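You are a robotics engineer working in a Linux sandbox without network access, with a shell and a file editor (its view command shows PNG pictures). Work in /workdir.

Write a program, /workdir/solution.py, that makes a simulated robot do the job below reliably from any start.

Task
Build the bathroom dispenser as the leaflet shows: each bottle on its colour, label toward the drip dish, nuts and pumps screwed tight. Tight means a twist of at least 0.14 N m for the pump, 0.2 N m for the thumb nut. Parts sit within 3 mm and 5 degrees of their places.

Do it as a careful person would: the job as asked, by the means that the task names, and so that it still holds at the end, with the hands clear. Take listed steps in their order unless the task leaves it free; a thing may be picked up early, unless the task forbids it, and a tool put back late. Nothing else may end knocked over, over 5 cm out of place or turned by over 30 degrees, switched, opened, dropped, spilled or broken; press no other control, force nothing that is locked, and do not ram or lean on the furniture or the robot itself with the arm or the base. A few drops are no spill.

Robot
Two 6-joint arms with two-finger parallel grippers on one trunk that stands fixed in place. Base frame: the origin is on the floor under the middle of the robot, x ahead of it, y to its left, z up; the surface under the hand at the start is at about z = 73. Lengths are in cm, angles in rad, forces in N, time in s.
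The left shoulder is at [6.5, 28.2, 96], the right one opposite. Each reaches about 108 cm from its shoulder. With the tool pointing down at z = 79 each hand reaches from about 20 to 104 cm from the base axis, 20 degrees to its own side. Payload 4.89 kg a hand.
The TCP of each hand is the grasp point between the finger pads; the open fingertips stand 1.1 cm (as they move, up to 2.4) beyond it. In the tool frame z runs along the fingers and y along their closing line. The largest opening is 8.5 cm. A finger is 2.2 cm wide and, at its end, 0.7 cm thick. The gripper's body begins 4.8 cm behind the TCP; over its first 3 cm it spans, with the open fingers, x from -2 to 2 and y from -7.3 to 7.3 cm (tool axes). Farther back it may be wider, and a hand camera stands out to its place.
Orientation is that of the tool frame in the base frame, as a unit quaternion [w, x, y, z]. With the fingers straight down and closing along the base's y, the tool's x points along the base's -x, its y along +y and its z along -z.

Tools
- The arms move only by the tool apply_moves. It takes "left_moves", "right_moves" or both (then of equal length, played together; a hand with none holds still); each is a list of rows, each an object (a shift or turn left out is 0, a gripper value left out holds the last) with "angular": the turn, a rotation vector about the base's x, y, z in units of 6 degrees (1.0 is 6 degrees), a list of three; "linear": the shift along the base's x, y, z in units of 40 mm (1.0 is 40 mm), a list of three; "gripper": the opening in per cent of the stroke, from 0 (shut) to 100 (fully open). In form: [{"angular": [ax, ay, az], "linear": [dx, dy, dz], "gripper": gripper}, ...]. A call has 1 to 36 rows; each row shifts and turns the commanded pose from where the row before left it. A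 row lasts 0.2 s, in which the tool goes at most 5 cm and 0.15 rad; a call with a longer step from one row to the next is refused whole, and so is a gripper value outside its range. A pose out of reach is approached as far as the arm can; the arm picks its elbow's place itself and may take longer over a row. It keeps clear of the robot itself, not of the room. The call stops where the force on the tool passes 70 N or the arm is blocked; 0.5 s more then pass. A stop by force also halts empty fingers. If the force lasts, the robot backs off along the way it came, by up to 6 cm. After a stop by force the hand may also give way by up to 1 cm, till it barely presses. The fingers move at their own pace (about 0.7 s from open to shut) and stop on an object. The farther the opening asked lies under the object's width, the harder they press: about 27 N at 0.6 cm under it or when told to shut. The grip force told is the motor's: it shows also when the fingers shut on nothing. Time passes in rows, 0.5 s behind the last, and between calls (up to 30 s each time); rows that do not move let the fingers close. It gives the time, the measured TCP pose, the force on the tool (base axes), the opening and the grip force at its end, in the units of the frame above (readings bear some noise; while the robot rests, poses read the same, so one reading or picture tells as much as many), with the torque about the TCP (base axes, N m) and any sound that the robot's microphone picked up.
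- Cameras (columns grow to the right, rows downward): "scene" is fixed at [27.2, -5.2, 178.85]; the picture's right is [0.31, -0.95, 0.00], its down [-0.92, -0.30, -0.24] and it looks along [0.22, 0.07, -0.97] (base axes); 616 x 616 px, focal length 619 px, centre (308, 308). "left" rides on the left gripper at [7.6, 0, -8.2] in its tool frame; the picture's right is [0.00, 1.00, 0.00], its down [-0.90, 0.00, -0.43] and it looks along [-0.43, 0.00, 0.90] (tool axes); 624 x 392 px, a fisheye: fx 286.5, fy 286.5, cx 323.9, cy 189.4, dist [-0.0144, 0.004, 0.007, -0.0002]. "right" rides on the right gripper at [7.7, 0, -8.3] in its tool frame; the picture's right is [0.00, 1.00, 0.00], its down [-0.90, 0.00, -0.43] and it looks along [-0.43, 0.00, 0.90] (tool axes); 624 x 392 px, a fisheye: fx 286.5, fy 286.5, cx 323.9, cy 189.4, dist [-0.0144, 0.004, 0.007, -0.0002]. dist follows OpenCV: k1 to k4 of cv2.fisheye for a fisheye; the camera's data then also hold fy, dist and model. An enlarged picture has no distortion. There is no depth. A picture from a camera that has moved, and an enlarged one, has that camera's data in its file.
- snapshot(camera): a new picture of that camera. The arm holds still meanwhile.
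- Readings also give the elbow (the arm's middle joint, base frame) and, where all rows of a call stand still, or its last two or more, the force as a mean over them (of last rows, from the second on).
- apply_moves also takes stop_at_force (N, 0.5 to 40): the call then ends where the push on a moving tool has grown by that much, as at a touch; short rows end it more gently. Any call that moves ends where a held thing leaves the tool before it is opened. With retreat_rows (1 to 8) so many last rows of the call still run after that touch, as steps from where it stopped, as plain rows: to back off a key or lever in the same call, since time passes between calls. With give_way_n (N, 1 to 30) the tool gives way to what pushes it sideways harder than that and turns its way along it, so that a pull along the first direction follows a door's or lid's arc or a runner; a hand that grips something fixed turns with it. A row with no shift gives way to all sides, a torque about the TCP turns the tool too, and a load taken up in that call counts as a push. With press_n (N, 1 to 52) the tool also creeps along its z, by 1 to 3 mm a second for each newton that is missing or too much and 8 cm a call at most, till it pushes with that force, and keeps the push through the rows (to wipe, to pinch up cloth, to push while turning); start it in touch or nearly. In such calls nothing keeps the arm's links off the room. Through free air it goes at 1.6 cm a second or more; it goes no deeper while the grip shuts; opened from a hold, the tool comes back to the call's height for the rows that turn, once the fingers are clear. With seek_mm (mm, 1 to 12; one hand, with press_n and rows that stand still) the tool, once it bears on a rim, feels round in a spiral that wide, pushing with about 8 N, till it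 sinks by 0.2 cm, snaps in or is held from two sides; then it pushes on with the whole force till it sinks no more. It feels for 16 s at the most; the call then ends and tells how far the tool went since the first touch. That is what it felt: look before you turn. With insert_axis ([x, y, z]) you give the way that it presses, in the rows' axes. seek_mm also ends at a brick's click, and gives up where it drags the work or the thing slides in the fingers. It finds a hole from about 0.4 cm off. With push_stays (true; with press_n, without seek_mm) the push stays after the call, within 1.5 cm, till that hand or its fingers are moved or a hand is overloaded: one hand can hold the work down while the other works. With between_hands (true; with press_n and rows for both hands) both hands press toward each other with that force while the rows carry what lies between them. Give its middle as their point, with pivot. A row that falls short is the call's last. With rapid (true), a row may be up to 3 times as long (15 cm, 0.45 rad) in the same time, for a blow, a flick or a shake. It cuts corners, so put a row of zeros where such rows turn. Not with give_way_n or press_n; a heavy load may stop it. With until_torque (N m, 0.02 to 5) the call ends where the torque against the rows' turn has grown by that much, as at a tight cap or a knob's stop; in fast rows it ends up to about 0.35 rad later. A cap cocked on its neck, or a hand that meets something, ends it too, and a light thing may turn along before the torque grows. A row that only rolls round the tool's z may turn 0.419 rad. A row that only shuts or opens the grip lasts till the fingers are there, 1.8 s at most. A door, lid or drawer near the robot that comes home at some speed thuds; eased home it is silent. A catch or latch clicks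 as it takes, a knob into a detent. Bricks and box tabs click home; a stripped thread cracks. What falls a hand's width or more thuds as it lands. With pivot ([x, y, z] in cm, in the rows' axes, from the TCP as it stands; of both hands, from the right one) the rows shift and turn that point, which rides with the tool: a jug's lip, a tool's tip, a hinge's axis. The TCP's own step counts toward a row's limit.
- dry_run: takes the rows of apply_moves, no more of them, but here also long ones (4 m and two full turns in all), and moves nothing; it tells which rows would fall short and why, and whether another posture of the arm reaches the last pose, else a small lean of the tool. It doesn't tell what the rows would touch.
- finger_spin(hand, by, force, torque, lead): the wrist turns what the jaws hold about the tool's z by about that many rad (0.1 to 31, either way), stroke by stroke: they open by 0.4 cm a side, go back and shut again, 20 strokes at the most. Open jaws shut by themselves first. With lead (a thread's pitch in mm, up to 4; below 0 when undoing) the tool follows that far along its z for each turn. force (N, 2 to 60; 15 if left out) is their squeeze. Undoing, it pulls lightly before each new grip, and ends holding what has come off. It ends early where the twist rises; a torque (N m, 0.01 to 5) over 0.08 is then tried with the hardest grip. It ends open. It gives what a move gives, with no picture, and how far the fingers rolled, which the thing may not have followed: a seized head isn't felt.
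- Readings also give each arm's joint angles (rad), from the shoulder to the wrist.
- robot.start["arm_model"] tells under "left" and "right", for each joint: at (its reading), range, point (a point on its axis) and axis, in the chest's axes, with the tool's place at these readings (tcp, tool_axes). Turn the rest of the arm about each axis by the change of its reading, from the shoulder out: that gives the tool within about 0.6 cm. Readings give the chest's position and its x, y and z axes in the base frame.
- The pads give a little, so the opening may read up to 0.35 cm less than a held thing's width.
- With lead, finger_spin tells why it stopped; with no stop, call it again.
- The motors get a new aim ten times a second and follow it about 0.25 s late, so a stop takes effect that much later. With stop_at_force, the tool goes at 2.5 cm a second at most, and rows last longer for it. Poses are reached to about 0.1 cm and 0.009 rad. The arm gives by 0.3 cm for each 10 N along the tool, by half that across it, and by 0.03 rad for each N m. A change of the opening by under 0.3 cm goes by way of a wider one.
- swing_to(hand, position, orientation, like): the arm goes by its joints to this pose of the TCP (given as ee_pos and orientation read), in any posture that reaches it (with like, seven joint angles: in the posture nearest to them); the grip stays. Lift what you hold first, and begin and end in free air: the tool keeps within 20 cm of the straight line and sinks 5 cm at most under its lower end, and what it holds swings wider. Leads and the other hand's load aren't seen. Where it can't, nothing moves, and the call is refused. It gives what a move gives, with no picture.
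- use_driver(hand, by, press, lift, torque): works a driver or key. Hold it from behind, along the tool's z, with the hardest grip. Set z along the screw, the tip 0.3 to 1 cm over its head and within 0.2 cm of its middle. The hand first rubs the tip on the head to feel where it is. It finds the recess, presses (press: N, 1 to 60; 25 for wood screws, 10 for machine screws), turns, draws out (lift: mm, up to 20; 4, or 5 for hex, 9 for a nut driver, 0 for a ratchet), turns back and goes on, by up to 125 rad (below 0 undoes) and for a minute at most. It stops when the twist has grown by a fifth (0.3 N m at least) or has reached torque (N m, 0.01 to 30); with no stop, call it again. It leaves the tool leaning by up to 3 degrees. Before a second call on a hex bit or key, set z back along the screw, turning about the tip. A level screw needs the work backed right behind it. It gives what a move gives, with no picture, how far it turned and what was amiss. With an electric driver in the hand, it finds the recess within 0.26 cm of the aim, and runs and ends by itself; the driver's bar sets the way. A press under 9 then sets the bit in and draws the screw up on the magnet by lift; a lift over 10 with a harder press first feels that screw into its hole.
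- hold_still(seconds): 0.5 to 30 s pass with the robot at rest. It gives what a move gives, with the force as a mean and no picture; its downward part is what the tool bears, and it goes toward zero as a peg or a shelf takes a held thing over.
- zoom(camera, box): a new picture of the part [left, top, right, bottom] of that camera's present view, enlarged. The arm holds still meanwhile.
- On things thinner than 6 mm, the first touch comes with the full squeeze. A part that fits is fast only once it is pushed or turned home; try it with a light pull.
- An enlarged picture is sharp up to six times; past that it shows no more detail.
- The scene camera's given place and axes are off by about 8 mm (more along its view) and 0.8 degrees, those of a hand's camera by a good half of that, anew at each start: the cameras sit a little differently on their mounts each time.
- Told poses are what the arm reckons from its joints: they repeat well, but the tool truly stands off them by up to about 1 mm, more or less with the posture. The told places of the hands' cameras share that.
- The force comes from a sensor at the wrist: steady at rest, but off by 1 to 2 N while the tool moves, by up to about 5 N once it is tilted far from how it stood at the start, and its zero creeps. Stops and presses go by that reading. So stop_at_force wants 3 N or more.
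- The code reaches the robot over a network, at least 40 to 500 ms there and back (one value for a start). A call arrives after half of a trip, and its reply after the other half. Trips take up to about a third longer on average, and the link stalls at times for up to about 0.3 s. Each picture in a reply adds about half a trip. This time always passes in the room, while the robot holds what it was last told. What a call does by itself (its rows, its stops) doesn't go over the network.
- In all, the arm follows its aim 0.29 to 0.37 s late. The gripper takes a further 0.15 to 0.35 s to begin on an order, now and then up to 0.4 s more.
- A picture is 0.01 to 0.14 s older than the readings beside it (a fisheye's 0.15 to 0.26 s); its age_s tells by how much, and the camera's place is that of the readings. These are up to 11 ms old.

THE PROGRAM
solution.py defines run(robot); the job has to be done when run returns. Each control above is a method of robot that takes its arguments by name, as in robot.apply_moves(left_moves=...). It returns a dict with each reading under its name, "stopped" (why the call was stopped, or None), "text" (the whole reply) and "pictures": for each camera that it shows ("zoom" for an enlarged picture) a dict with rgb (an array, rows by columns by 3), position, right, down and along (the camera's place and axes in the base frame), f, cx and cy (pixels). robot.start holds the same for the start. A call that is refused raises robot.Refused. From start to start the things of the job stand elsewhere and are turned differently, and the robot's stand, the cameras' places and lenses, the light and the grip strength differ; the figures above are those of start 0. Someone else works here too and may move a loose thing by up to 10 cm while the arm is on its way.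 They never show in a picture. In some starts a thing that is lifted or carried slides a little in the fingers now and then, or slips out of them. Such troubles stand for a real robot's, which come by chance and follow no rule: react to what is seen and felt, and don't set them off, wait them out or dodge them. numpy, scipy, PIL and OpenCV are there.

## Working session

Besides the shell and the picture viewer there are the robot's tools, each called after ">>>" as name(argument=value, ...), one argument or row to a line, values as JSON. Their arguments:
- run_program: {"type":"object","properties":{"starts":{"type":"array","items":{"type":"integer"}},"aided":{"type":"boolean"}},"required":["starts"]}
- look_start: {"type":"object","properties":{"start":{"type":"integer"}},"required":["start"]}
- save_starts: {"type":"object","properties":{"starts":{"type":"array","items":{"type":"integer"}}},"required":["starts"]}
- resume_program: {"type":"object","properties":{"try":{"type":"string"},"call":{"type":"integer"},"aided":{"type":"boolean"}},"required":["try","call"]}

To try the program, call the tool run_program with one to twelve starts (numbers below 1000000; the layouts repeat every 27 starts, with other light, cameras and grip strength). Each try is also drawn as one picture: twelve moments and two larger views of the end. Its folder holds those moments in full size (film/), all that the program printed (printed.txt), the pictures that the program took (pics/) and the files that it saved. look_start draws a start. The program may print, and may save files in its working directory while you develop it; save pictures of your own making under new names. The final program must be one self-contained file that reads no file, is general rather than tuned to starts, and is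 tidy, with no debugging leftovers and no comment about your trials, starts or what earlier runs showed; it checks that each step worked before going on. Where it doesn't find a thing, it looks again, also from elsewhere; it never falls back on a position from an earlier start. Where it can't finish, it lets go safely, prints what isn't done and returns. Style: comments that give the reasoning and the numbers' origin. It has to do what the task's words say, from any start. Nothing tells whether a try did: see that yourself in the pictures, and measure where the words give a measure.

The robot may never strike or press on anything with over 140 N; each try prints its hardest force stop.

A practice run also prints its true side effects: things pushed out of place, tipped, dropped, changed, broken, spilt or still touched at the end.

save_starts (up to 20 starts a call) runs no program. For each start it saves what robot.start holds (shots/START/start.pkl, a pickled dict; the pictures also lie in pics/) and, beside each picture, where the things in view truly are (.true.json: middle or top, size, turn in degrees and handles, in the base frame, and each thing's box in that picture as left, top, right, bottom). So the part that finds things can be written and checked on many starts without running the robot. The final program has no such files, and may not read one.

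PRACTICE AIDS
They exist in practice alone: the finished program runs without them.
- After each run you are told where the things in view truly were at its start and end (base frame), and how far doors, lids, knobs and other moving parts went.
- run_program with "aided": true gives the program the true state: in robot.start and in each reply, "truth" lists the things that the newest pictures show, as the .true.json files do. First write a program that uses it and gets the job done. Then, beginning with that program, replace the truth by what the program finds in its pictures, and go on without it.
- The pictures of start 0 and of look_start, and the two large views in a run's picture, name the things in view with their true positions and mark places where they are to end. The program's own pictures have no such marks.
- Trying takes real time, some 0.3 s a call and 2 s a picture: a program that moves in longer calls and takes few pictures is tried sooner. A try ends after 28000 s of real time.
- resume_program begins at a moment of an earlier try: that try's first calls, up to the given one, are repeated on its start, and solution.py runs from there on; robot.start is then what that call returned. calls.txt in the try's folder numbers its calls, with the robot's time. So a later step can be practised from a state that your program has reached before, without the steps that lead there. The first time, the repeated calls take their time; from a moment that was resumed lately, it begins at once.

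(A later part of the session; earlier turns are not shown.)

```bash
cd /workdir && cat src/e_find.py
```

```text
# ----------------------------------------------------------------------------
# Finding things
# ----------------------------------------------------------------------------
class Overhead:
    """Several views laid over each other on level planes: what truly lies at a plane's
    height falls together there, and all else smears out."""

    CELL = 0.2

    def __init__(self, views, low, high):
        self.views, self.low = views, np.array(low[:2], float)
        self.size = np.ceil((np.array(high[:2]) - self.low) / self.CELL).astype(int)
        self.fields = [self.level_edges(view) for view in views]
        self.layers = {}

    @staticmethod
    def level_edges(view):
        """Each edge as twice the heading that it would have if it were level."""
        angle, strength = view.gradient()
        v, u = np.indices(angle.shape, np.float32)
        c, s = np.cos(angle), np.sin(angle)
        normal = np.dstack([c, s, -(c * (u - view.centre[0]) + s * (v - view.centre[1])) / view.f])
        nx, ny = np.moveaxis(normal @ view.T[:2, :3].T, 2, 0)
        field = np.dstack([ny * ny - nx * nx, -2 * nx * ny]) * (strength / (nx * nx + ny * ny + 1e-9))[..., None]
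        return cv2.GaussianBlur(field.astype(np.float32), (0, 0), 1.5)

    def merge(self, images, z):
        """The mean of one image for each view on the plane at height z."""
        total, count = 0, 0.5  # the half counts against what one view alone claims
        for view, image in zip(self.views, images):
            K = np.array([[view.f, 0, view.centre[0]], [0, view.f, view.centre[1]], [0, 0, 1]])
            H = K @ view.T[:3, :3].T @ np.c_[self.CELL * EX, self.CELL * EY, np.r_[self.low, z] - view.eye]
            warped = cv2.warpPerspective(np.dstack([image, view.free]), H, tuple(self.size),
                                         flags=cv2.INTER_LINEAR | cv2.WARP_INVERSE_MAP)
            total, count = total + warped[..., :-1], count + warped[..., -1:]
        return total / count

    def layer(self, z):
        if z not in self.layers:
            self.layers[z] = self.merge(self.fields, z)
        return self.layers[z]

    def peaks(self, score, apart, count):
        """The highest local maxima of a map, as (row, column)."""
        width = 2 * int(apart / self.CELL) + 1
        found = np.argwhere((score >= cv2.dilate(score, np.ones((width, width)))) & (score > 0.01))
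        return found[np.argsort(-score[tuple(found.T)])[:count]]

    def place(self, peak):
        return self.low + self.CELL * peak[::-1]

    def candidates(self, shape, rest, yaws, others, count):
        """The likeliest poses of a shape that rests like `rest`, turned to a yaw within a range."""
        P, tangent = carry(rest, shape.edges[:, :3]), shape.edges[:, 3:6] @ rest[:3, :3].T
        P = P + shape.edges[:, 6:] * unit(np.cross(tangent, EZ))
        keep = np.hypot(tangent[:, 0], tangent[:, 1]) > 0.4
        for solid in shape.at(rest):
            keep &= ~solid.hides(rest[:3, 3] + 1000 * EZ, P, 0.05) | (solid.distance(P + 0.3 * EZ) > 0.1)
        chosen = np.random.default_rng(0).permutation(np.flatnonzero(keep))[:90]
        P, twice = P[chosen], 2 * np.arctan2(tangent[chosen, 1], tangent[chosen, 0])
        radius = np.linalg.norm(P[:, :2], axis=1).max()
        pad = int(radius / self.CELL) + 2
        heights = np.round(P[:, 2] / 0.4) * 0.4
        layers = {z: cv2.split(cv2.copyMakeBorder(self.layer(z), *[pad] * 4, cv2.BORDER_CONSTANT))
                  for z in set(heights)}
        (w, h), best, best_yaw = self.size, np.zeros(self.size[::-1], np.float32), 0
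        # In one step of yaw the farthest edge moves by 0.4 cm.
        for yaw in np.linspace(*yaws, int(np.radians(yaws[1] - yaws[0]) * radius / 0.4) + 1):
            cells = np.rint(P[:, :2] @ turn(EZ, yaw)[:2, :2].T / self.CELL).astype(int) + pad
            score = np.zeros((h, w), np.float32)
            for (i, j), z, a in zip(cells, heights, twice + 2 * np.radians(yaw)):
                for channel, weight in zip(layers[z], (np.cos(a), np.sin(a))):
                    cv2.scaleAdd(channel[j:j + h, i:i + w], weight / len(P), score, score)
            best_yaw, best = np.where(score > best, yaw, best_yaw), np.maximum(score, best)
        poses = [upright(*self.place(peak), 0, best_yaw[tuple(peak)]) @ rest
                 for peak in self.peaks(best, 1.0, count + 25)]
        return [T for T in poses if not overlaps(shape, T, others)][:count]

    def bare_places(self, table, things):
        """Places 2 cm apart, and whether the table shows there with no edge, gap or strange thing."""
        places = np.c_[self.low + grid(*[np.arange(0, n * self.CELL, 2.0) for n in self.size])]
        places = np.c_[places, np.full(len(places), table)]
        plain, count = np.zeros(len(places)), np.zeros(len(places))
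        for view in self.views:
            seen = view.sees(places + 0.2 * EZ, things, border=8)
            if seen.any():
                tone = view.read(view.tone, view.project(places[seen])[0]) - view.arm.grey
                plain[seen] += (np.ptp(tone, axis=1) < 0.25) & (tone[:, 1] > -0.55)
                count += seen
        # Where a known part stands there is table too, once the part is gone.
        covered = clearance(places[:, None], things) < 1.5
        return places, covered | (plain > 0.7 * count)


class FallSearch(Overhead):
    """A part that has fallen may lie anyhow on anything. Poses are drawn by lot, let down till
    they touch, and rated by the edges that no known thing explains; the best climb to their peaks."""

    CELL, LAYERS = 0.3, 64

    def __init__(self, views, low, high, known, solids, table):
        super().__init__(views, low, high)
        self.origin, self.random = np.r_[self.low, table], np.random.default_rng(0)
        for view, field in zip(views, self.fields):
            for shape, T in known:
                uv, depth = view.project(outline(shape, T, view, [s for s in solids if s.distance(T[:3, 3]) > 3])[0])
                for point, radius in zip(np.rint(uv).astype(int).tolist(), 0.25 * view.f / depth):
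                    cv2.circle(field, point, int(radius), (0, 0), -1)
                if shape is LEAFLET:
                    uv, depth = view.project(carry(T, shape.skin(2.0)))
                    hull = cv2.convexHull(np.clip(uv[depth > 1], -5000, 5000).astype(np.int32))
                    if hull is not None:
                        cv2.fillConvexPoly(field, hull, (0, 0))
        layers = [self.merge(self.fields, table + k * self.CELL) for k in range(self.LAYERS)]
        self.volumes = {blur: np.stack([cv2.GaussianBlur(layer, (0, 0), blur / self.CELL) for layer in layers])
                        for blur in (0.5, 0.2)}
        self.relief = np.full(self.size[::-1], table, np.float32)
        points = np.vstack([solid.skin(self.CELL) for solid in solids])
        np.maximum.at(self.relief, self.cells(points)[1:], points[:, 2])
        self.relief = cv2.erode(self.relief, np.ones((3, 3)))  # a part may lean right against a wall

    def cells(self, points):
        index = np.clip((points - self.origin) / self.CELL + 0.5, 0, np.r_[self.size, self.LAYERS] - 1).astype(int)
        return index[..., 2], index[..., 1], index[..., 0]

    def float_height(self, poses, skin):
        """How far each pose is above what lies under it."""
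        points = carry_all(poses, skin)
        return (points[..., 2] - self.relief[self.cells(points)[1:]]).min(1)

    def rate(self, poses, edges, blur):
        tangent = edges[:, 3:6] @ np.swapaxes(poses[:, :3, :3], 1, 2)
        x, y = tangent[..., 0], tangent[..., 1]
        points = carry_all(poses, edges[:, :3]) + edges[:, 6:] * unit(np.stack([y, -x, 0 * x], -1))
        values = self.volumes[blur][self.cells(points)]
        return (values[..., 0] * (x * x - y * y) + values[..., 1] * 2 * x * y).mean(1)

    def draw(self, shape, n):
        """Poses with any face up, most of them nearly level."""
        lean = self.random.normal(size=(n, 3)) * (1, 1, 0) * self.random.choice((0, 0.1, 0.5), (n, 1))
        R = (Rotation.from_rotvec(lean) * Rotation.from_rotvec(np.outer(self.random.uniform(0, 2 * np.pi, n), EZ))
             * Rotation.create_group("O")[self.random.integers(24, size=n)]).as_matrix()
        middles = self.origin + self.random.uniform(0.1, 0.9, (n, 3)) * np.r_[self.size * self.CELL, 0]
        return poses_from(middles - R @ shape.middle, R)

    def guesses(self, shape, count):
        edges, skin = self.random.permutation(shape.edges)[:70], self.random.permutation(shape.skin(1.5))[:50]
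        best = []
        for _ in range(60):
            poses = self.draw(shape, 15000)
            poses[:, 2, 3] -= self.float_height(poses, skin)
            best.append(poses[np.argsort(-self.rate(poses, edges[:40], 0.5))[:6]])
        poses = np.concatenate(best)
        for scatter, blur in [(0.5, 0.5)] * 2 + [(0.3, 0.5)] * 2 + [(0.25, 0.2)] * 3 + [(0.12, 0.2)] * 3:
            tries = poses.repeat(30, 0)
            steps = self.random.normal(0, scatter, (len(tries), 6)) * (np.arange(len(tries)) % 30 > 0)[:, None]
            # A part turns about its long axis more freely than across it.
            R = tries[:, :3, :3] @ Rotation.from_rotvec(steps[:, :3] / shape.levers).as_matrix()
            tries = poses_from(carry_all(tries, shape.middle[None])[:, 0] + steps[:, 3:] - R @ shape.middle, R)
            rating = self.rate(tries, edges, blur) / (1 + np.maximum(np.abs(self.float_height(tries, skin)) - 0.6, 0))
            chosen = 30 * np.arange(len(poses)) + rating.reshape(-1, 30).argmax(1)
            poses, rating = tries[chosen], rating[chosen]
        found, middles = [], carry_all(poses, shape.middle[None])[:, 0]
        for i in np.argsort(-rating):
            if all(np.linalg.norm(middles[i] - middles[j]) > 0.7 for j in found):
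                found.append(i)
        return poses[found[:count]]


def fit_fallen(shape, T, views, others):
    """Fit a part with all six freedoms, each way up that its outline could be taken for."""
    turns = [np.eye(3), turn(EX, 180), turn(EY, 180)]
    if shape is NUT:  # it is about as tall as wide
        turns += [turn(EZ, spin) @ turn(EY, 90) for spin in range(0, 360, 45)]
    fits = [fit_near(shape, T @ shape.turned(R), views, (3, 3, 3, 0.3, 0.3, 0.3),
                     [(0, 0, 0, 0.4, 0.4, 0.5), (8, 8, 0, 0.1, 0.1, 0.2)], others) for R in turns]
    return max(fits, key=lambda found: merit(shape, found[0], views, others))


def overlaps(shape, T, solids):
    """Whether a good share of the shape would lie in or right on other things."""
    points = shape.skin(1.0)
    points = carry(T, points[points[:, 2] > -0.1])  # a pump's tube may well be inside its rack
    return (clearance(points[:, None], solids, far=0.5) < 0.05).mean() > 0.45


def best_views(shape, T, views, others=(), count=6):
    """The views that show most of the shape, and largest."""
    points = carry(T, shape.edges[::max(1, len(shape.edges) // 24), :3])
    near = [s for s in others if s.distance(T[:3, 3]) < 25]
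    worth = np.array([view.sees(points, near).mean() ** 2 * view.f / np.linalg.norm(view.eye - T[:3, 3])
                      for view in views])
    return [views[i] for i in np.argsort(-worth)[:count] if worth[i] > 0.15 * worth.max()]


def colour_at(points, views, solids=()):
    """The median colour of surface points, against the table's: log of red and of blue over
    green, and log brightness."""
    tones = []
    for view in views:
        seen = view.sees(points)
        for solid in solids:
            if seen.any():
                seen[seen] = ~solid.hides(view.eye, points[seen], -0.05)
        if seen.any():
            tones.append(view.read(view.tone, view.project(points[seen])[0]) - view.arm.grey)
    if not tones:
        return np.full(3, np.nan)
    r, g, b = np.vstack(tones).T
    return np.median([r - g, b - g, (r + g + b) / 3], axis=1)


def colour_of(shape, T, views, others=()):
    # A pump is known by its collar; its tube is pale.
    points = shape.solids[0].skin(0.5) if shape is PUMP else shape.skin(0.6)
    return colour_at(carry(T, points), views, [*shape.at(T), *others])


def label_evidence(T, views, others):
    """For the four sides of a bottle, from -x on round z: how much print each shows (nan if unseen)."""
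    patch = grid([-2.32], span(1.7, 0.1), 5.5 + span(3.3, 0.1))
    evidence = np.full(4, np.nan)
    for side in range(4):
        face = T @ upright(0, 0, 0, 90 * side)
        points, marks = carry(face, patch), []
        for view in views:
            sight = view.eye - points.mean(0)
            facing = -unit(sight) @ face[:3, 0]
            sharpness = facing * view.f / np.linalg.norm(sight)
            # The print needs some 4 px per cm across the slant.
            if facing > 0.25 and sharpness > 4 and view.sees(points[::23], others).mean() > 0.95:
                tone = view.read(view.tone, view.project(points)[0]).reshape(35, -1, 3).mean(2)
                fine = cv2.GaussianBlur(tone, (0, 0), 1.0) - cv2.GaussianBlur(tone, (0, 0), 4.0)
                marks.append((sharpness, np.abs(fine[5:-5, 8:-8]).mean()))
        if marks:
            evidence[side] = np.median([mark for _, mark in sorted(marks)[-3:]])
    return evidence


class PumpSearch:
    """Pumps come to rest in any attitude, so they are sought in space: first a black lump,
    then the direction in which a tube leaves it, then the spout."""

    TUBE = np.outer(np.linspace(-8.3, -1.0, 8), EZ)
    BODY = np.array([(0, 0, 0.5), (0, 0, 1.3), (0, 0, 3.5), (0, 0, 4.1)])

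    def __init__(self, overhead, table):
        self.overhead, self.table, self.maps = overhead, table, {}
        self.random = np.random.default_rng(0)
        lumps = []
        for view in overhead.views:
            px = view.f / max(view.eye[2] - table, 15)  # pixels per cm, roughly
            tone = view.tone - view.arm.grey
            # The black plastic is under 0.45 of the table's brightness in every channel.
            dark = np.clip((-0.55 - tone.max(2)) / 0.25, 0, 1).astype(np.float32) * view.free
            angle, strength = view.gradient()
            lines = np.dstack([-np.cos(2 * angle), -np.sin(2 * angle)]) * strength[..., None]
            # A tube is a narrow streak, paler than the ground on both its sides.
            width = 2 * int(0.5 * px) + 1
            streak = cv2.morphologyEx(tone.min(2), cv2.MORPH_TOPHAT,
                                      cv2.getStructuringElement(cv2.MORPH_ELLIPSE, (width, width)))
            streak = cv2.dilate(np.clip(streak / 0.1 - 0.3, 0, 1) * (1 - dark), np.ones((5, 5)))
            self.maps[view] = np.dstack([
                cv2.GaussianBlur(dark, (0, 0), 0.25 * px),
                cv2.GaussianBlur(lines * streak[..., None], (0, 0), 0.25 * px),
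                view.free]).astype(np.float32)
            small, large = (cv2.GaussianBlur(dark, (0, 0), r * px) for r in (0.8, 2.5))
            lumps.append(np.maximum(small - large, 0) * view.free)
        heights = table + np.arange(1.0, 16, 1.0)
        stack = np.array([overhead.merge(lumps, z)[..., 0] for z in heights])
        self.seeds = [np.r_[overhead.place(peak), heights[stack[:, peak[0], peak[1]].argmax()]]
                      for peak in overhead.peaks(stack.max(0), 1.5, 30)]

    def rate(self, poses, views):
        points = carry_all(poses, np.vstack([self.TUBE, self.BODY]))
        n = len(self.TUBE)
        total, count = 0, 0.3
        for view in views:
            uv = view.project(points)[0]
            values = view.read(self.maps[view], uv, cv2.BORDER_CONSTANT)
            d = uv[:, n - 1] - uv[:, 0]
            twice = 2 * np.arctan2(d[:, 1], d[:, 0])[:, None]
            tube = values[:, :n, 1] * np.cos(twice) + values[:, :n, 2] * np.sin(twice)
            total = total + np.c_[np.minimum(2.5 * tube, 1), values[:, n:, 0]]
            count = count + values[..., 3]
        mean = total / count
        sunk = np.maximum(self.table - points[:, 0, 2], 0)
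        return mean[:, :n].mean(1) * mean[:, n:].mean(1) ** 2 - sunk

    def poses(self, middles, axes, along):
        """Poses whose axis passes through each middle, which lies `along` above the collar's rim."""
        z = unit(axes)
        x = unit(np.cross(z, (0.53, 0.71, 0.46)))
        return poses_from(middles - along * z, np.stack([x, np.cross(z, x), z], 2))

    def guess(self, seed, views):
        """The best pose near a lump, by a random search that closes in, and its rating."""
        n = 3000
        poses = self.poses(seed + self.random.normal(0, 0.3, (n, 3)), self.random.normal(size=(n, 3)),
                           self.random.uniform(0.5, 3.8, (n, 1)))
        for scatter in (0.5, 0.35, 0.2, 0.1):
            best = poses[np.argsort(-self.rate(poses, views))[:12]].repeat(40, 0)
            n = len(best)
            poses = self.poses(best[:, :3, 3] + self.random.normal(0, scatter, (n, 3)),
                               best[:, :3, 2] + self.random.normal(0, scatter / 6, (n, 3)), 0)
        rating = self.rate(poses, views)
        return poses[rating.argmax()], rating.max()

    def guesses(self, others):
        """Poses and ratings for all the lumps, the best first."""
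        found = []
        for seed in self.seeds:
            views = [view for view in self.overhead.views if view.sees(seed[None] + 0.8 * EZ, others)[0]]
            views.sort(key=lambda view: np.linalg.norm(view.eye - seed))
            if len(views) > 1 and clearance(seed[None, None], others)[0] > 0.3:
                found.append(self.guess(seed, views[:7]))
        return sorted(found, key=lambda guess: -guess[1])


def turn_spout(T, views, others):
    """The pump turned about its axis to where the pictures show the spout."""
    def borne_out(spin):
        scans = scan_all(SPOUT, T @ upright(0, 0, 0, spin), views, 0.3, others)
        return sum((scan.match(np.zeros(scan.count), 0.12)[1] - 0.3).sum() for scan in scans)

    return T @ upright(0, 0, 0, max(range(0, 360, 8), key=borne_out))


def fit_pump(T, views, others):
    for search in ((5, 5, 0, 0.2, 0.2, 0.8), (1.5, 1.5, 0, 0.2, 0.2, 0.2)):
        T, _ = fit(PUMP_BODY, T, views, (4, 4, 0, 0.4, 0.4, 0.5), search, others, T[:3, :3])
    T = turn_spout(T, views, others)
    return fit(PUMP, T, views, (2, 2, 8, 0.2, 0.2, 0.2), None, others, T[:3, :3])


def calibrate(base, views, arms):
    """Find both cameras' mounts and both arms' offsets from views of the base; return its pose.

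    The base is fitted in each view alone, which tells which edges of that picture are its
    outline. One base pose and the arms' errors then have to explain all these edges.
    """
    # The base's shift and yaw; then for each arm the errors that the robot's description gives.
    prior = np.r_[5, 5, 2, 0.1, np.tile([0.02] * 3 + [1.0] * 3 + [0.07] * 3, 2)]

    def apply(x):
        for arm, errors in zip(arms, x[4:].reshape(2, 9)):
            arm.mount, arm.offset = nudged(np.eye(4), errors[:6]), errors[6:].copy()
        return nudged(base, np.r_[0, 0, x[3], x[:3]])

    def misfit(x):
        T = apply(x)
        return np.concatenate([((view.project(carry(T, marks))[0] - uv) * weights).sum(1)
                               for view, marks, uv, weights in seen] + [x / prior])

    x = np.zeros(len(prior))
    for search in ((0, 0, 0, 1.6, 1.6, 1.6), (0, 0, 0, 0.6, 0.6, 0), (0, 0, 0, 0.4, 0.4, 0), None):
        T, seen = apply(x), []
        for view in views:
            F, share = fit(BASE, T, [view], np.ones(6), search)
            scan = Scan(BASE, F, view, 0.2)
            if share > 0.4 and scan.count > 400:
                offset, trust = scan.match(np.zeros(scan.count), 0.05)
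                # Neighbouring samples share their errors, so each counts as 4 px off.
                seen.append((view, carry(inverse(F), scan.P), view.project(scan.P)[0] + offset[:, None] * scan.across,
                             np.sqrt(trust)[:, None] * scan.across / 4))
        x = least_squares(misfit, x, loss="soft_l1", x_scale=prior).x
    if any(sum(view.arm is arm for view, *_ in seen) < 4 for arm in arms):
        raise Trouble("the cameras did not see enough of the base")
    return apply(x)
```

```bash
cd /workdir && cat src/f_scene.py
```

```text
# ----------------------------------------------------------------------------
# What is on the table
# ----------------------------------------------------------------------------
Grasp = collections.namedtuple("Grasp", "T width cost")  # T: the tool in the part's frame


def grasps(width, places, spins, leans, insets, cost=0.0, top=np.eye(3)):
    """Grasps that close on a place in the part, which lies `inset` behind the fingertips.

    The fingers point down the z of the frame `top`, leaned about their closing line and spun
    about that z. Earlier places and insets are the better ones.
    """
    return [Grasp(pose(place, top @ turn(EZ, spin) @ turn(EY, lean) @ DOWN) @ pose((0, 0, inset - fingertip(width))),
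                  width, cost + 0.25 * i + 0.25 * j + abs(wrap(lean)) / 60)
            for i, place in enumerate(places) for j, inset in enumerate(insets)
            for spin in spins for lean in leans]


def edgeways(width, x, places, z):
    """Grasps of a long, flat part from either of its long sides, across its thickness."""
    return [grasp for side in (-1, 1) for grasp in grasps(
        width, [(side * x, y, z) for y in places], (-90, 90), (0, -30, 30, -60, 60), (1.2, 0.6), 1.5, turn(EY, side * 90))]


class Kind:
    """A sort of thing: its model, how many there are, and how to know and to hold it.

    `rests` has the poses over the table in which it may be found, the usual one first, each
    with the range of yaws that look different. `colours` bounds the values of colour_at.
    """

    def __init__(self, name, shape, count, rests, colours, holds=()):
        self.name, self.shape, self.count, self.rests, self.grasps = name, shape, count, rests, holds
        self.colours = np.array(colours, float).T

    def looks_like(self, colour):
        """False only if the colour was seen and is wrong."""
        return not ((colour < self.colours[0]) | (colour > self.colours[1])).any()


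def lying(shape, height, spin=0.0, tilt=90.0):
    R = turn(EY, tilt) @ turn(EZ, spin)
    return pose(height * EZ - (R @ shape.middle) * (1, 1, 0), R)


PALE = ((-0.15, 0.15), (-0.3, 0.2), (-0.6, 0.6))
BRASS = ((-0.05, 0.5), (-1.0, -0.1), (-1.0, 0.6))
WOOD = ((0.03, 0.7), (-0.8, 0.1), (-1.3, 0.3))
BLACK = ((-0.2, 0.2), (-0.3, 0.35), (-2.5, -0.4))
ANY_COLOUR = ((-2, 2), (-2, 2), (-1.2, 1))
KINDS = {kind.name: kind for kind in (
    Kind("leaflet", LEAFLET, 1, [(pose(), (-30, 30))], PALE),
    Kind("rack", RACK, 1, [(pose(), (0, 180))], WOOD),
    Kind("bar", BAR, 1, [(upright(0, 0, STAND_HEIGHT), (-90, 90)), (pose(), (-90, 90))], BRASS,
         grasps(4.2, [(0, y, 0.4) for y in (0, 1.5, -1.5, 3, -3)], (-90, 90), (0, -10, 10), (0.7, 0.25))
         + grasps(4.2, [(0, y, 0.4) for y in (0, 5, -5, 9, -9)], (-90, 90), range(-75, 76, 25), (0.7, 0.25), 2.0)
         + edgeways(BAR_THICKNESS, 1.3, (3, -3, 9, -9), 0.4)),
    Kind("bottle", BOTTLE, 3, [(pose(), (0, 90)), (lying(BOTTLE, 2.3), (0, 360))], ANY_COLOUR,
         grasps(4.6, [(0, 0, 9.2), (0, 0, 8.0)], range(0, 360, 90), range(-60, 61, 15), (1.5,))
         + grasps(4.6, [(0, 0, z) for z in (5, 2.5, 8)], range(0, 360, 90), range(-135, 136, 15), (1.0,), 2.0)
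         + grasps(2.4, [(0, 0, 11.6)], range(0, 360, 15), (0, -15, 15, -45, 45, -90, 90), (0.9,), 2.0)),
    Kind("sleeve", SLEEVE, 2,
         [(upright(0, 0, BOARD_HEIGHT), (0, 0)), (lying(SLEEVE, 0.875), (0, 180)), (pose(), (0, 0))], WOOD,
         grasps(1.75, [(0, 0, 9.0)], range(0, 360, 15), (0, -20, 20, -45, 45, -60, 60), (1.5, 0.4, -0.1))
         + grasps(1.75, [(0, 0, 4), (0, 0, 1.5)], range(0, 360, 15), (-120, -90, -60, 60, 90, 120), (0.6, 0.2), 1.0)),
    Kind("dish", DISH, 1,
         [(pose(), (0, 180)), (lying(DISH, 1.8), (0, 360)), (lying(DISH, 1.8, tilt=180), (0, 180))], PALE,
         grasps(3.6, [(0, y, 1.4) for y in (0, 1.5, -1.5, 3, -3, 4.5, -4.5, 6, -6)], (-90, 90),
                (0, -12, 12, -25, 25), (0.5, 0.2, -0.1))
         + grasps(3.6, [(0, y, 0.9) for y in (3, -3, 6, -6, 0)], (-90, 90), range(-180, 180, 20), (0.5, 0.0), 2.0)
         + edgeways(1.8, 1.5, (3, -3, 6, -6, 0), 0.9)),
    Kind("pump", PUMP, 3, [(lying(PUMP, 1.7, spin, 97), (0, 360)) for spin in (90, -90, 135, -135, 180)], BLACK,
         grasps(PUMP_WIDTH, [(0, 0, 0.95), (0, 0, 1.2)], range(0, 360, 6), (0, *range(-155, 156, 10)), (0.85, 0.6))
         + grasps(0.52, np.outer((-2.5, -4, -5.5), EZ), range(0, 360, 12), range(60, 121, 15), (0.6, 0.3), 1.5)),
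    Kind("nut", NUT, 2,
         [(pose(), (0, 0)), (lying(NUT, 1.32), (0, 360)), (lying(NUT, 1.74, tilt=180), (0, 0))], BRASS,
         grasps(NUT_WIDTH, [(0, 0, 0.75)], range(0, 360, 15), (0, -10, 10, -20, 20, -32, 32, *range(45, 316, 15)),
                (0.5, 0.25, 0.0, -0.25))))}

SEEN = 0.42  # true fits have 0.5 to 0.9 of their outline borne out, false ones under 0.35
PRINTED = 0.014  # a label's print gives evidence of 0.02 to 0.05, a blank side about 0.004
BLANKET = 18.0  # what has not been looked at is taken to be this tall


class Part:
    def __init__(self, kind, T, views):
        self.kind, self.shape, self.T, self.views = kind, kind.shape, T, views
        self.in_hand = self.width = None  # its pose in the tool frame, and the grip's width
        self.placed = False
        self.pocket = None  # for a bottle: the pocket of its colour
        self.sure = False  # whether its attitude is beyond doubt
        self.labelled = False  # for a bottle: whether its label has been found

    @property
    def solids(self):
        return self.shape.at(self.T)

    @property
    def middle(self):
        return carry(self.T, self.shape.middle)

    @property
    def hold(self):
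        return Grasp(inverse(self.in_hand), self.width, 0)


class Scene:
    """The robot's picture of the table, and the ways to bring it up to date."""

    # The area that is searched, round the base: as far as the table and the arms allow.
    LOW, HIGH = np.array([-26, -54, 0]), np.array([34, 50, 0])

    def __init__(self, robot):
        self.robot, self.readings = robot, robot.start
        self.table = 73.0  # as the robot's description says; calibration refines it
        self.base = self.pocket_colours = self.bare = None
        self.parts, self.fixtures, self.hints, self.views = [], [], [], []
        self.searching, self.left_for_later = False, 0
        self.unseen = [box((25, 150), (-200, 200), (0, self.table + BLANKET))]
        self.arms = left, right = Arm(self, "left"), Arm(self, "right")
        left.other, right.other = right, left

    def things(self, *without):
        solids = [] if self.base is None else BASE.at(self.base)
        return solids + self.fixtures + [solid for part in self.parts for solid in part.solids
                                         if part not in without and part.in_hand is None]

    def ground(self):
        # While a part is sought, it may stand anywhere: a bottle on the base is 15 cm tall.
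        return [box((20, 150), (-200, 200), (0, self.table + 15 * self.searching)), *self.unseen]

    def loose(self, kind=None):
        return [part for part in self.parts
                if part.kind.grasps and not part.placed and kind in (None, part.kind)]

    # -- getting started --
    def find_base(self):
        for arm in self.arms:
            arm.straight(raised(arm.tool, max(self.table + 38 - arm.tool[2, 3], 0.1)), 4.0, opening=FULL_OPENING)
        for x, y in ((62, 10), (72, 0), (52, 25), (75, 25)):
            for arm in self.arms:
                target = np.array([x, arm.side * y, self.table])
                arm.other.park()
                try:
                    arm.travel(arm.viewpoint(target, 50, -15 * arm.side, 72))
                except Trouble:
                    continue
                view = arm.shoot()
                guesses = Overhead([view], target - 30, target + 30).candidates(
                    BASE, upright(0, 0, self.table), (-45, 45), [], 3)
                # The camera may sit over 1 cm off along its view, hence the search in height.
                T, share = max((fit(BASE, T, [view], (0, 0, 2, 1, 1, 1), (0, 0, 1.5, 0.4, 0.4, 1.5))
                                for T in guesses), key=lambda found: found[1], default=(None, 0))
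                if share > 0.52:  # a fit that is one pocket off gets up to 0.5
                    self.base = shifted(T, (self.table - T[2, 3]) * EZ)
                    return
        raise Trouble("the base is nowhere to be seen")

    def tour(self, arm, stops):
        """A wide picture from each stop: (place relative to the base, distance, azimuth, elevation)."""
        views = []
        for place, distance, azimuth, elevation in stops:
            # Out of reach from straight above, a place is seen at a slant.
            for slant in (0, 10, 20, 30):
                T = arm.viewpoint(self.base[:3, 3] + place, distance + 0.2 * slant, azimuth, elevation - slant)
                if arm.route(arm.tool, T, FULL_OPENING):
                    arm.travel(T, FULL_OPENING, exact=False)
                    views.append(arm.shoot())
                    break
        return views

    def sweep(self, arm, turned=0):
        """Views that cover the arm's half of the table, each spot from several sides."""
        return self.tour(arm, [((x, arm.side * y, 0), 42, -arm.side * turned, 84)
                               for x, y in ((-5, 15), (17, 15), (17, 37), (-5, 37))])

    def survey(self):
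        self.find_base()
        close, wide = [], []
        # Yaw parts the camera's sideways error from the base's place, and slant its error along the view.
        for arm in sorted(self.arms, key=lambda arm: abs(arm.tool[1, 3])):
            arm.other.park()
            close += self.tour(arm, [((0, 0, 4), distance, -arm.side * azimuth, elevation)
                                     for distance, azimuth, elevation in
                                     ((36, 90, 65), (42, 40, 50), (38, 0, 85), (36, -60, 70), (40, -100, 80))])
            wide += self.sweep(arm)
            tones = np.vstack([view.tone[::8, ::8].reshape(-1, 3) for view in close + wide if view.arm is arm])
            arm.grey = np.median(tones[tones[:, 1] > np.median(tones[:, 1])], axis=0)  # the paler half is table
        # The wide views show the base off their middle, which parts its yaw from the camera's roll.
        self.base = calibrate(self.base, close + wide, self.arms)
        self.table = self.base[2, 3]
        self.pocket_colours = [colour_at(carry(self.base, grid(ROW_X + span(1.5, 0.5), y + span(1.5, 0.5), [PLATE])),
                                         close, BASE.at(self.base)) for y in POCKET_Y]
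        low, high = self.base[:3, 3] + self.LOW, self.base[:3, 3] + self.HIGH
        overhead = self.update(close + wide, low, high)
        self.unseen = [box((25, 150), y, (0, self.table + BLANKET)) for y in ((-200, low[1] - 4), (high[1] + 6, 200))]
        # The holders stay when the parts are taken off them.
        sleeves = [part.T[:3, 3] for part in self.loose(KINDS["sleeve"]) if tilt_of(part.T) < 10]
        if len(sleeves) == 2:
            board = upright(*np.mean(sleeves, axis=0), heading(sleeves[1] - sleeves[0]))
            self.fixtures += [solid.at(board) for solid in BOARD]
        for part in self.loose(KINDS["bar"]):
            if part.T[2, 3] > self.table + STAND_HEIGHT / 2:
                self.fixtures += [solid.at(part.T) for solid in STAND]
        places, bare = overhead.bare_places(self.table, self.things())
        self.bare = places[bare]
        # The next workplace begins in the area's left margin; its things are up to 12 cm tall.
        self.unseen += [box((x - 1.5, x + 1.5), (y - 1.5, y + 1.5), (0, z + 13))
                        for x, y, z in places[~bare] if y > high[1] - 5]

    # -- keeping up to date --
    def refit(self, part, views):
        """Check a resting part against new views; True if it is still there, None if they can't tell."""
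        others = self.things(part)
        views = best_views(part.shape, part.T, views, others)
        shown = sum(len(outline(part.shape, part.T, view, others)[0]) for view in views)
        if shown < 0.2 * len(part.shape.edges):
            return None
        tip = 1.5 if part.kind.name == "pump" else 0
        T, share = fit_near(part.shape, part.T, views, (tip, tip, 2, 0.12, 0.12, 0.05), [(0, 0, 0, 0.5, 0.5, 0)], others)
        if share < SEEN or not part.kind.looks_like(colour_of(part.shape, T, views, others)):
            return False
        # It rests as high as before; the rest is the camera's error.
        part.T = raised(T, part.T[2, 3] - T[2, 3])
        return True

    def check(self, views):
        """Forget the loose parts that are no longer where they were; tell whether there were any."""
        gone = [part for part in self.loose() if part.in_hand is None and self.refit(part, views) is False]
        for part in gone:
            self.forget(part)
        return bool(gone)

    def forget(self, part):
        self.parts.remove(part)
        self.hints.insert(0, (part.kind, part.middle))

    def missing(self, kind):
        return kind.count - sum(part.kind is kind for part in self.parts)

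    def admit(self, kind, T, share, views):
        """Take a fitted candidate as a part if it has the colour and is in nothing else's place."""
        others = self.things()
        shown = sum(len(outline(kind.shape, T, view, others)[0]) for view in views)
        if share < SEEN or self.missing(kind) <= 0 or shown < 0.4 * len(kind.shape.edges):
            return
        colour = colour_of(kind.shape, T, views, others)
        if np.isnan(colour).any() or not kind.looks_like(colour) or overlaps(kind.shape, T, others):
            return
        part = Part(kind, T, self.views)
        # At the outset all but the pumps stand the right way up; what turns up later may have fallen.
        part.sure = self.bare is None and kind.name != "pump" and tilt_of(T) < 1
        if kind.name == "bottle":
            # With its shaded sides and its label a bottle shows 0.7 of its pocket's tint.
            part.pocket = int(np.argmin([np.linalg.norm((colour - 0.7 * c)[:2]) for c in self.pocket_colours]))
            if any(other.pocket == part.pocket for other in self.parts):
                return
        self.parts.append(part)

    def update(self, views, low, high, fallen=False):
        """Look for all that is missing in an area, the large things first: they hide the small."""
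        self.views = views
        overhead = Overhead(views, low, high)
        # At the outset the usual poses go first; later on all compete.
        for rests in (slice(1), slice(1, None)) if self.bare is None else (slice(None),):
            for kind in KINDS.values():
                if self.missing(kind) and kind.name != "pump":
                    self.seek(kind, kind.rests[rests], overhead, fallen and kind.grasps and (low, high))
                elif self.missing(kind) and not rests.start:
                    self.seek_pumps(overhead)
        return overhead

    def seek(self, kind, rests, overhead, area):
        """Look for a kind in its resting poses and, if an area is given, there in any pose."""
        others, found = self.things(), []
        tries = [(T, (0, 0, 3, 0.3, 0.3, 0.05), (0, 0, 1.5, 0.25, 0.25, 0)) for rest, yaws in rests
                 for T in overhead.candidates(kind.shape, raised(rest, self.table), yaws, others, kind.count + 3)]
        if area:
            known = [(BASE, self.base)] + [(part.shape, part.T) for part in self.parts if part.in_hand is None]
            tries += [(T, (3, 3, 3, 0.3, 0.3, 0.3), (0, 0, 0, 0.3, 0.3, 0.4))
                      for T in FallSearch(overhead.views, *area, known, others, self.table).guesses(kind.shape, 10)]
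        for T, spread, search in tries:
            views = best_views(kind.shape, T, overhead.views, others)
            found.append((*fit(kind.shape, T, views, spread, search, others), views))
        for T, share, views in sorted(found, key=lambda f: -merit(kind.shape, f[0], f[2], others)):
            self.admit(kind, T, share, views)

    def seek_pumps(self, overhead):
        kind = KINDS["pump"]
        guesses = PumpSearch(overhead, self.table).guesses(self.things())[:10]
        # A pump that stands on the rack shows no tube, but its round head.
        on_rack = overhead.candidates(PUMP_BODY, upright(0, 0, self.table + RACK_HEIGHT), (0, 0), self.things(), 15)
        on_rack = [T for T in on_rack if clearance(T[None, None, :3, 3], self.things())[0] < 1.5][:5]
        for T, rating in sorted(guesses + [(T, 0.2) for T in on_rack], key=lambda guess: -guess[1]):
            others = self.things()
            if not self.missing(kind) or rating < 0.03 or clearance(carry(T, [[0.9 * EZ]]), others)[0] < 0.6:
                continue
            views = best_views(PUMP, T, overhead.views, others)
            T, share = fit_pump(T, views, others)
            # A true pump rests on something and has a black collar.
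            rests = clearance(carry(T, PUMP.skin(0.6))[None], others + [box((20, 150), (-200, 200), (0, self.table))])[0] < 0.8
            if rests and kind.looks_like(colour_of(PUMP, T, views, others)):
                if share > 0.5 and len(views) > 1:
                    self.admit(kind, T, share, views)
                elif share > 0.3:
                    self.hints.append((kind, T[:3, 3]))

    def look_round(self, points, radius, count=3, distance=30.0, without=(), along=None):
        """Views of some points, by the arm that is nearer: from directions well apart, or along one."""
        target, views = points.mean(0), []
        things = self.things(*without)
        arms = sorted(self.arms, key=lambda arm: (arm.load is not None, -arm.side * (target[1] - self.base[1, 3])))
        for arm in arms:
            arm.other.park()
            while len(views) < count:
                facing = heading(-arm.tool[:3, 0])
                options = [arm.viewpoint(target, distance + extra, azimuth, elevation, face)
                           for azimuth in range(0, 360, 45) for elevation in (78, 60, 45)
                           for face in (facing, 0, -60 * arm.side) for extra in (0, 8)]
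                scored = []
                for T in itertools.compress(options, arm.posture(options)[0]):
                    eye = (T @ arm.camera)[:3, 3]
                    hidden = np.any([solid.hides(eye, points, 0.1) for solid in things], axis=0).mean()
                    apart = min([angle_between(eye - target, view.eye - target) for view in views] + [40])
                    if along is not None:
                        apart = 90 - 2 * angle_between(target - eye, along)
                    scored.append((3 * hidden - apart / 40 + np.dot(gap(arm.tool, T), (0.006, 0.004)), T))
                scored.sort(key=lambda option: option[0])
                T = next((T for _, T in scored[:40] if arm.route(arm.tool, T, FULL_OPENING)), None)
                if T is None:
                    break
                arm.travel(T, FULL_OPENING if arm.load is None else None, exact=False)
                views.append(arm.shoot(target, radius))
            if len(views) >= count:
                break
        return views

    def watch(self, arm, part, T):
        """Views of a part in or under a hand, by that hand and from the other's parking place.

        Told poses are off by 1 mm and more, so each view is set right on what has been built.
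        """
        arm.other.park()
        built = joined((BASE, self.base), *[(p.shape, p.T) for p in self.parts if p.placed and p is not part])
        others = [solid for p in self.loose() if p is not part for solid in p.solids] + self.fixtures + part.shape.at(T)
        middle, views = carry(T, part.shape.middle), []
        for camera in (arm, arm.other):
            view = camera.shoot(middle, max(part.shape.radius + 2, 9))
            if len(outline(built, np.eye(4), view, others)[0]) > 150:
                shift, share = fit(built, np.eye(4), [view], (0, 0, 0, 0.1, 0.1, 0.1), (0, 0, 0, 0.15, 0.15, 0.15), others)
                view.told = shifted(view.told, -shift[:3, 3] * (share > SEEN))
            views.append(view)
        return views

    def search_near(self, place):
        # Someone may have moved a thing by 10 cm, and a dropped one rolls.
        views = self.look_round(np.array([[*place[:2], max(place[2], self.table + 3)]]), 22, 4, 36)
        self.check(views)
        self.update(views, place - 20, place + 20, fallen=True)

    def search_everywhere(self, turned):
        views = []
        for arm in self.arms:
            arm.other.park()
            views += self.sweep(arm, turned) + self.tour(arm, [((2, 0, 0), 40, 0, 75)])
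        self.check(views)
        self.update(views, self.base[:3, 3] + self.LOW, self.base[:3, 3] + self.HIGH)

    def search(self, found):
        """Seek whatever is missing, as it may be in the way: where it was last or was half seen,
        then everywhere, from new sides. `found` tells whether what is needed now is there."""
        for turned in (40, -40, None):
            for _ in range(4):
                self.hints = [hint for hint in self.hints if self.missing(hint[0])]
                if self.hints:
                    self.search_near(self.hints.pop(0)[1])
            self.hints = []
            # What two searches did not show may lie under something, and is left for later.
            lacking = sum(self.missing(kind) for kind in KINDS.values())
            if turned is None or (found() and lacking <= self.left_for_later):
                self.left_for_later = lacking
                return
            self.search_everywhere(turned)

    def find(self, kind, pocket=None):
        """The loose parts of a kind."""
        def wanted():
            return [part for part in self.loose(kind) if part.pocket == pocket]

        self.searching = True
        try:
            self.search(wanted)
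        finally:
            self.searching = False
        if not wanted():
            raise Failure(f"no {kind.name} is to be found")
        return wanted()

    def inspect(self, part):
        """Make sure of what the grasp depends on: the attitude, and a bottle's label."""
        if not part.sure:
            others, is_pump = self.things(part), part.shape is PUMP
            points = carry(part.T, np.outer((0.9, 3.8, -3), EZ) if is_pump else part.shape.skin(4.0))
            views = self.look_round(points, min(part.shape.radius + 3, 14), without=[part])
            T, share = fit_pump(part.T, views, others) if is_pump else fit_fallen(part.shape, part.T, views, others)
            if share < SEEN:
                self.forget(part)
                raise Trouble(f"the {part.kind.name} is not where it seemed to be")
            part.T, part.views, part.sure = T, part.views + views, True
        if part.shape is BOTTLE and not part.labelled:
            self.read_label(part)

    def read_label(self, part):
        """Turn the bottle's frame so that its label is on -x. Sides that cannot be seen are guessed at."""
        others = self.things(part)
        evidence = label_evidence(part.T, part.views, others)
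        for side in range(4):
            if (evidence > PRINTED).sum() == 1 or (evidence < PRINTED).sum() == 3:
                break
            face = part.T @ upright(0, 0, 0, 90 * side)
            if not evidence[side] < PRINTED and face[2, 0] < 0.5:
                views = self.look_round(carry(face, grid([-2.5], (-1.5, 1.5), (3, 8))), 8, 1, along=face[:3, 0])
                if self.refit(part, views) is False:
                    self.forget(part)
                    raise Trouble("the bottle is not where it was")
                part.views = part.views + views
                evidence = label_evidence(part.T, part.views, others)
        part.T = part.T @ upright(0, 0, 0, 90 * np.nan_to_num(evidence, nan=PRINTED).argmax())
        part.labelled = True
```

```bash
cd /workdir && cat src/g_plan.py
```

```text
# ----------------------------------------------------------------------------
# Choosing a grasp that works both where a part is and where it is to go
# ----------------------------------------------------------------------------
Plan = collections.namedtuple("Plan", "cost arm grasp opening goal")
Goal = collections.namedtuple("Goal", "T cost slant", defaults=(0.0, 76.0))  # slant: the most for the hand

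HOVER = 7.0  # the hand comes in and leaves along its fingers, over this distance
RELEASE = 0.9  # the fingers open by this much to let go
LEAST = 0.08  # clearance below which a pose is rejected; calibrated poses are good to about this


def lift_off(shape, T, solids):
    """How far a part must rise from T to have 1.5 cm of room, or None."""
    rises = np.arange(2.0, 20.0, 1.0)
    room = clearance(carry(T, shape.skin(0.8))[None] + rises[:, None, None] * EZ, solids)
    tight = np.flatnonzero(room < 1.5)
    first = tight[-1] + 1 if len(tight) else 0
    return rises[first] if first < len(rises) else None


def hands_apart(held, taken, opening):
    """Whether a second hand can come to its grasp beside the first, and the first can then leave."""
    for still, mover, width in ((held, taken, opening), (held, taken, taken.width), (taken, held, held.width + RELEASE)):
        skin, room = gripper_skin(round(width, 1))
        points = carry_all(np.array([backed(mover.T, d) for d in (0, 1.2, 2.5, 4.5, HOVER)]), skin)
        if clearance(points, [solid.at(still.T) for solid in gripper_solids(still.width)], room).min() < 0.15:
            return False
    return True


class Planner:
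    """Searches the grasps of one part, the cheapest first. `ignore` are parts that count as gone."""

    def __init__(self, scene, part, T=None, ignore=()):
        self.scene, self.part = scene, part
        self.T = part.T if T is None else T
        self.ground, self.things = scene.ground(), scene.things(part, *ignore)
        self.picks, self.places = {}, {}
        self.grasps = part.kind.grasps
        self.tools, self.costs = np.array([g.T for g in self.grasps]), np.array([g.cost for g in self.grasps])

    def effort(self, arm, poses, most=76.0):
        """A slanted or rolled hand is slower and has less reach left; infinite if out of reach."""
        ok, roll, _ = arm.posture(poses)
        ok &= arm.posture(poses + 5 * (pose(EZ) - np.eye(4)))[0]
        slant = np.degrees(np.arccos(np.clip(-poses[:, 2, 2], -1, 1)))
        across = np.maximum(-arm.side * (poses[:, 1, 3] - self.scene.base[1, 3]), 0)
        cost = (slant / 60) ** 2 + (roll / 160) ** 2 * 0.6 + across / 25 + 4 * np.abs(poses[:, 2, 1])
        return np.where(ok & (slant < most), cost, np.inf)

    def passage(self, arm, T, grasp, opening, rise):
        """The least room beside other things, for a hand that passes to or from the part at T
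        with open fingers and lifts or lowers it with shut ones; None if there is none."""
        tool = T @ grasp.T
        own = self.part.shape.at(T)
        parked = arm.other.solids(arm.other.parking_place())
        shut = [raised(tool, z) for z in (0, 1.5, rise / 2, rise)]
        free = [backed(tool, d) for d in (0, 1.0, 2.2, 4.0, HOVER)]
        if not arm.reaches(shut + free):
            return None
        # A part that is already held may use up what the models have to spare.
        room, least = 9, LEAST if self.part.in_hand is None else -0.25
        for poses, width, mine in ((shut, grasp.width, []), (free, opening, own)):
            room = min(room, arm.room(poses, width, self.things + parked).min())
            if room < least or arm.room(poses, width, self.ground + mine).min() < least:
                return None
        return room

    def pick(self, arm, index):
        """The opening and the penalty for taking the part with a grasp, or None."""
        if (arm, index) not in self.picks:
            grasp, found = self.grasps[index], None
            for play, penalty in ((1.8, 0.0), (0.9, 0.6)):
                room = self.passage(arm, self.T, grasp, grasp.width + play, self.rise)
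                if room is not None:
                    option = (penalty + 3 * max(0.7 - room, 0), grasp.width + play)
                    found = min(found or option, option)
                    if room > 0.7:
                        break
            self.picks[arm, index] = found
        return self.picks[arm, index]

    def place(self, arm, grasp, T):
        key = (arm, grasp.width, *np.round(T @ grasp.T, 2).ravel(), *np.round(T[:3, 0] * (self.part.shape is PUMP), 1))
        if key not in self.places:
            rise = self.rise_at(*np.round(T[:3].ravel(), 2))
            room = rise and self.passage(arm, T, grasp, grasp.width + RELEASE, rise)
            self.places[key] = room and 2 * max(0.4 - room, 0)
        return self.places[key]

    @functools.cache
    def rise_at(self, *numbers):
        return lift_off(self.part.shape, np.vstack([np.reshape(numbers, (3, 4)), [0, 0, 0, 1]]), self.things + self.ground)

    @property
    def rise(self):
        return self.rise_at(*np.round(self.T[:3].ravel(), 2))

    def best(self, goals, patience=400):
        """The cheapest plan by which one hand takes the part to one of the goals, or None."""
        if self.rise is None:
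            return None
        options = []
        for arm in self.scene.arms:
            start = self.costs + self.effort(arm, self.T @ self.tools)
            usable = np.flatnonzero(start < 5.5)
            for k, goal in enumerate(goals):
                cost = start[usable] + goal.cost + self.effort(arm, goal.T @ self.tools[usable], goal.slant)
                options += [(c, arm.side, i, k) for c, i in zip(cost, usable) if c < 99]
        best = None
        for cost, side, i, k in sorted(options):
            if (best and cost >= best.cost) or len(self.picks) + len(self.places) > patience * (1 if best else 4):
                break
            arm = self.scene.arms[side < 0]
            pick = self.pick(arm, i)
            if pick is None or (best and cost + pick[0] >= best.cost):
                continue
            place = self.place(arm, self.grasps[i], goals[k].T)
            if place is not None and (not best or cost + pick[0] + place < best.cost):
                best = Plan(cost + pick[0] + place, arm, self.grasps[i], pick[1], goals[k].T)
        return best

    def relay(self, goals):
        """A plan to pick the part so that the other hand can take it on to a goal, or None."""
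        if self.rise is None:
            return None
        options = [(cost, arm.side, i) for arm in self.scene.arms
                   for i, cost in enumerate(self.costs + self.effort(arm, self.T @ self.tools)) if cost < 99]
        plans = []
        for cost, side, i in sorted(options):
            arm, grasp = self.scene.arms[side < 0], self.grasps[i]
            # Grasps that differ little succeed or fail together.
            alike = [plan for plan in plans if plan.arm is arm and np.less(gap(plan.grasp.T, grasp.T), (1.5, 18)).all()]
            pick = None if any(plan.cost <= cost for plan in alike) else self.pick(arm, i)
            if pick and all(cost + pick[0] < plan.cost for plan in alike):
                plans = [plan for plan in plans if all(plan is not other for other in alike)]
                plans.append(Plan(cost + pick[0], arm, grasp, pick[1], None))
            if len(plans) == 14:
                break
        return next((plan for plan in sorted(plans, key=lambda plan: plan.cost)
                     if self.carry_on(plan.arm, plan.grasp, goals) is not None
                     or self.take_over(plan.arm, plan.grasp, goals)), None)

    def take_over(self, giver, held, goals):
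        """The plan for the other hand to take the part from this grasp on to a goal, and the
        part's pose meanwhile; or None."""
        taker = giver.other
        # At 130 degrees to each other the hands have room, and both can still point downward.
        apart = np.degrees(np.arccos(np.clip(self.tools[:, :3, 2] @ held.T[:3, 2], -1, 1)))
        own = self.costs + np.where(apart > 55, ((apart - 130) / 60) ** 2, np.inf)
        costs = np.array([own + goal.cost + self.effort(taker, goal.T @ self.tools, goal.slant) for goal in goals])
        meetings = 0
        for i in np.argsort(costs.min(0))[:500]:
            grasp = self.grasps[i]
            opening = grasp.width + 1.8
            if costs[:, i].min() > 99 or meetings == 6:
                break
            if hands_apart(held, grasp, opening):
                goal = next((goals[k].T for k in np.argsort(costs[:, i])[:6]
                             if costs[k, i] < 99 and self.place(taker, grasp, goals[k].T) is not None), None)
                T = None if goal is None else self.meeting(giver, held, grasp, opening)
                meetings += goal is not None
                if T is not None:
                    return Plan(costs[:, i].min(), taker, grasp, opening, goal), T
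        return None

    def meeting(self, giver, held, taken, opening):
        """A pose of the part in the air at which both arms hold it with ease, or None."""
        random, n = np.random.default_rng(0), 4000
        R = Rotation.random(n, random_state=random).as_matrix()
        places = self.scene.base[:3, 3] + random.uniform((-12, -15, 26), (4, 15, 34), (n, 3))
        poses, cost = poses_from(places - R @ held.T[:3, 3], R), 0
        hands = ((giver, held, held.width), (giver.other, taken, opening))
        for arm, grasp, _ in hands:
            tools = poses @ grasp.T
            ok, roll, _ = arm.posture(tools)
            ok &= arm.posture(tools @ pose(-(HOVER + 2) * EZ))[0]
            # Each hand should come from above and from its own side.
            cost = cost + np.where(ok, (roll / 160) ** 2 + (1 + tools[:, 2, 2]) ** 2 + arm.side * tools[:, 1, 2], np.inf)
        for k in np.argsort(cost)[:25]:
            T = poses[k]
            if cost[k] < 99 and all(
                    arm.room([T @ grasp.T, backed(T @ grasp.T, HOVER)], width,
                             self.things + self.ground + arm.other.solids(T @ other.T)[:4]).min() > 2.5
                    for (arm, grasp, width), (_, other, _) in zip(hands, hands[::-1])):
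                return T
        return None

    def carry_on(self, arm, grasp, goals):
        """The best goal for a part that is already in the hand, or None."""
        poses = np.array([goal.T @ grasp.T for goal in goals])
        costs = self.effort(arm, poses, goals[0].slant + 5) + [goal.cost for goal in goals]
        for k in np.argsort(costs)[:60]:
            if costs[k] < 99 and self.place(arm, grasp, goals[k].T) is not None:
                return goals[k].T
        return None


def resting_places(scene, part, avoid=None, count=10):
    """Goals on bare table with room all round, in front and near the part if possible."""
    things = scene.things(part)
    rests = [rest for rest, _ in part.kind.rests]
    rests = rests if part.shape is PUMP else rests[1:2] if part.shape in (BAR, SLEEVE) else rests[:1]
    bare = scipy.spatial.cKDTree(scene.bare[:, :2])
    around = grid((-2.5, 2.5), (-2.5, 2.5))
    options = []
    for yaw in range(0, 360, 30):
        R = upright(0, 0, 0, yaw)
        outline_ = carry(R @ rests[0], part.shape.skin(2.5))[None] + scene.bare[:, None]
        room = clearance(outline_, things, far=7.0)
        on_table = (bare.query(outline_[:, ::3, None, :2] + around)[0] < 1.5).all((1, 2))
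        cost = ((7.0 - room) / 3 + np.linalg.norm(scene.bare - part.middle, axis=1) / 40
                + np.maximum(scene.bare[:, 0] - 62, 0) / 15)
        if avoid is not None:
            cost += np.maximum(18 - np.linalg.norm(scene.bare - avoid, axis=1), 0)
        chosen = []
        for i in np.argsort(cost):
            if on_table[i] and room[i] > 2.0 and all(np.linalg.norm(scene.bare[i] - p) > 7 for p in chosen):
                chosen.append(scene.bare[i])
                options += [Goal(shifted(R @ rest, scene.bare[i]), cost[i] + 0.3 * (k > 1) * k)
                            for k, rest in enumerate(rests)]
                if len(chosen) == 4:
                    break
    return options


def blockers(scene, part):
    """The loose parts near a part, the nearest first, and those that lie over it."""
    points = carry(part.T, part.shape.skin(0.8))
    near = [(clearance(points[None], other.solids, far=12.0)[0], other) for other in scene.loose() if other is not part]
    near = [other for distance, other in sorted(near, key=lambda pair: pair[0]) if distance < 12.0]
    above = points[None] + np.arange(0.5, 12, 0.5)[:, None, None] * EZ
    return near, [other for other in near if clearance(above, other.solids).min() < -0.1]
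```

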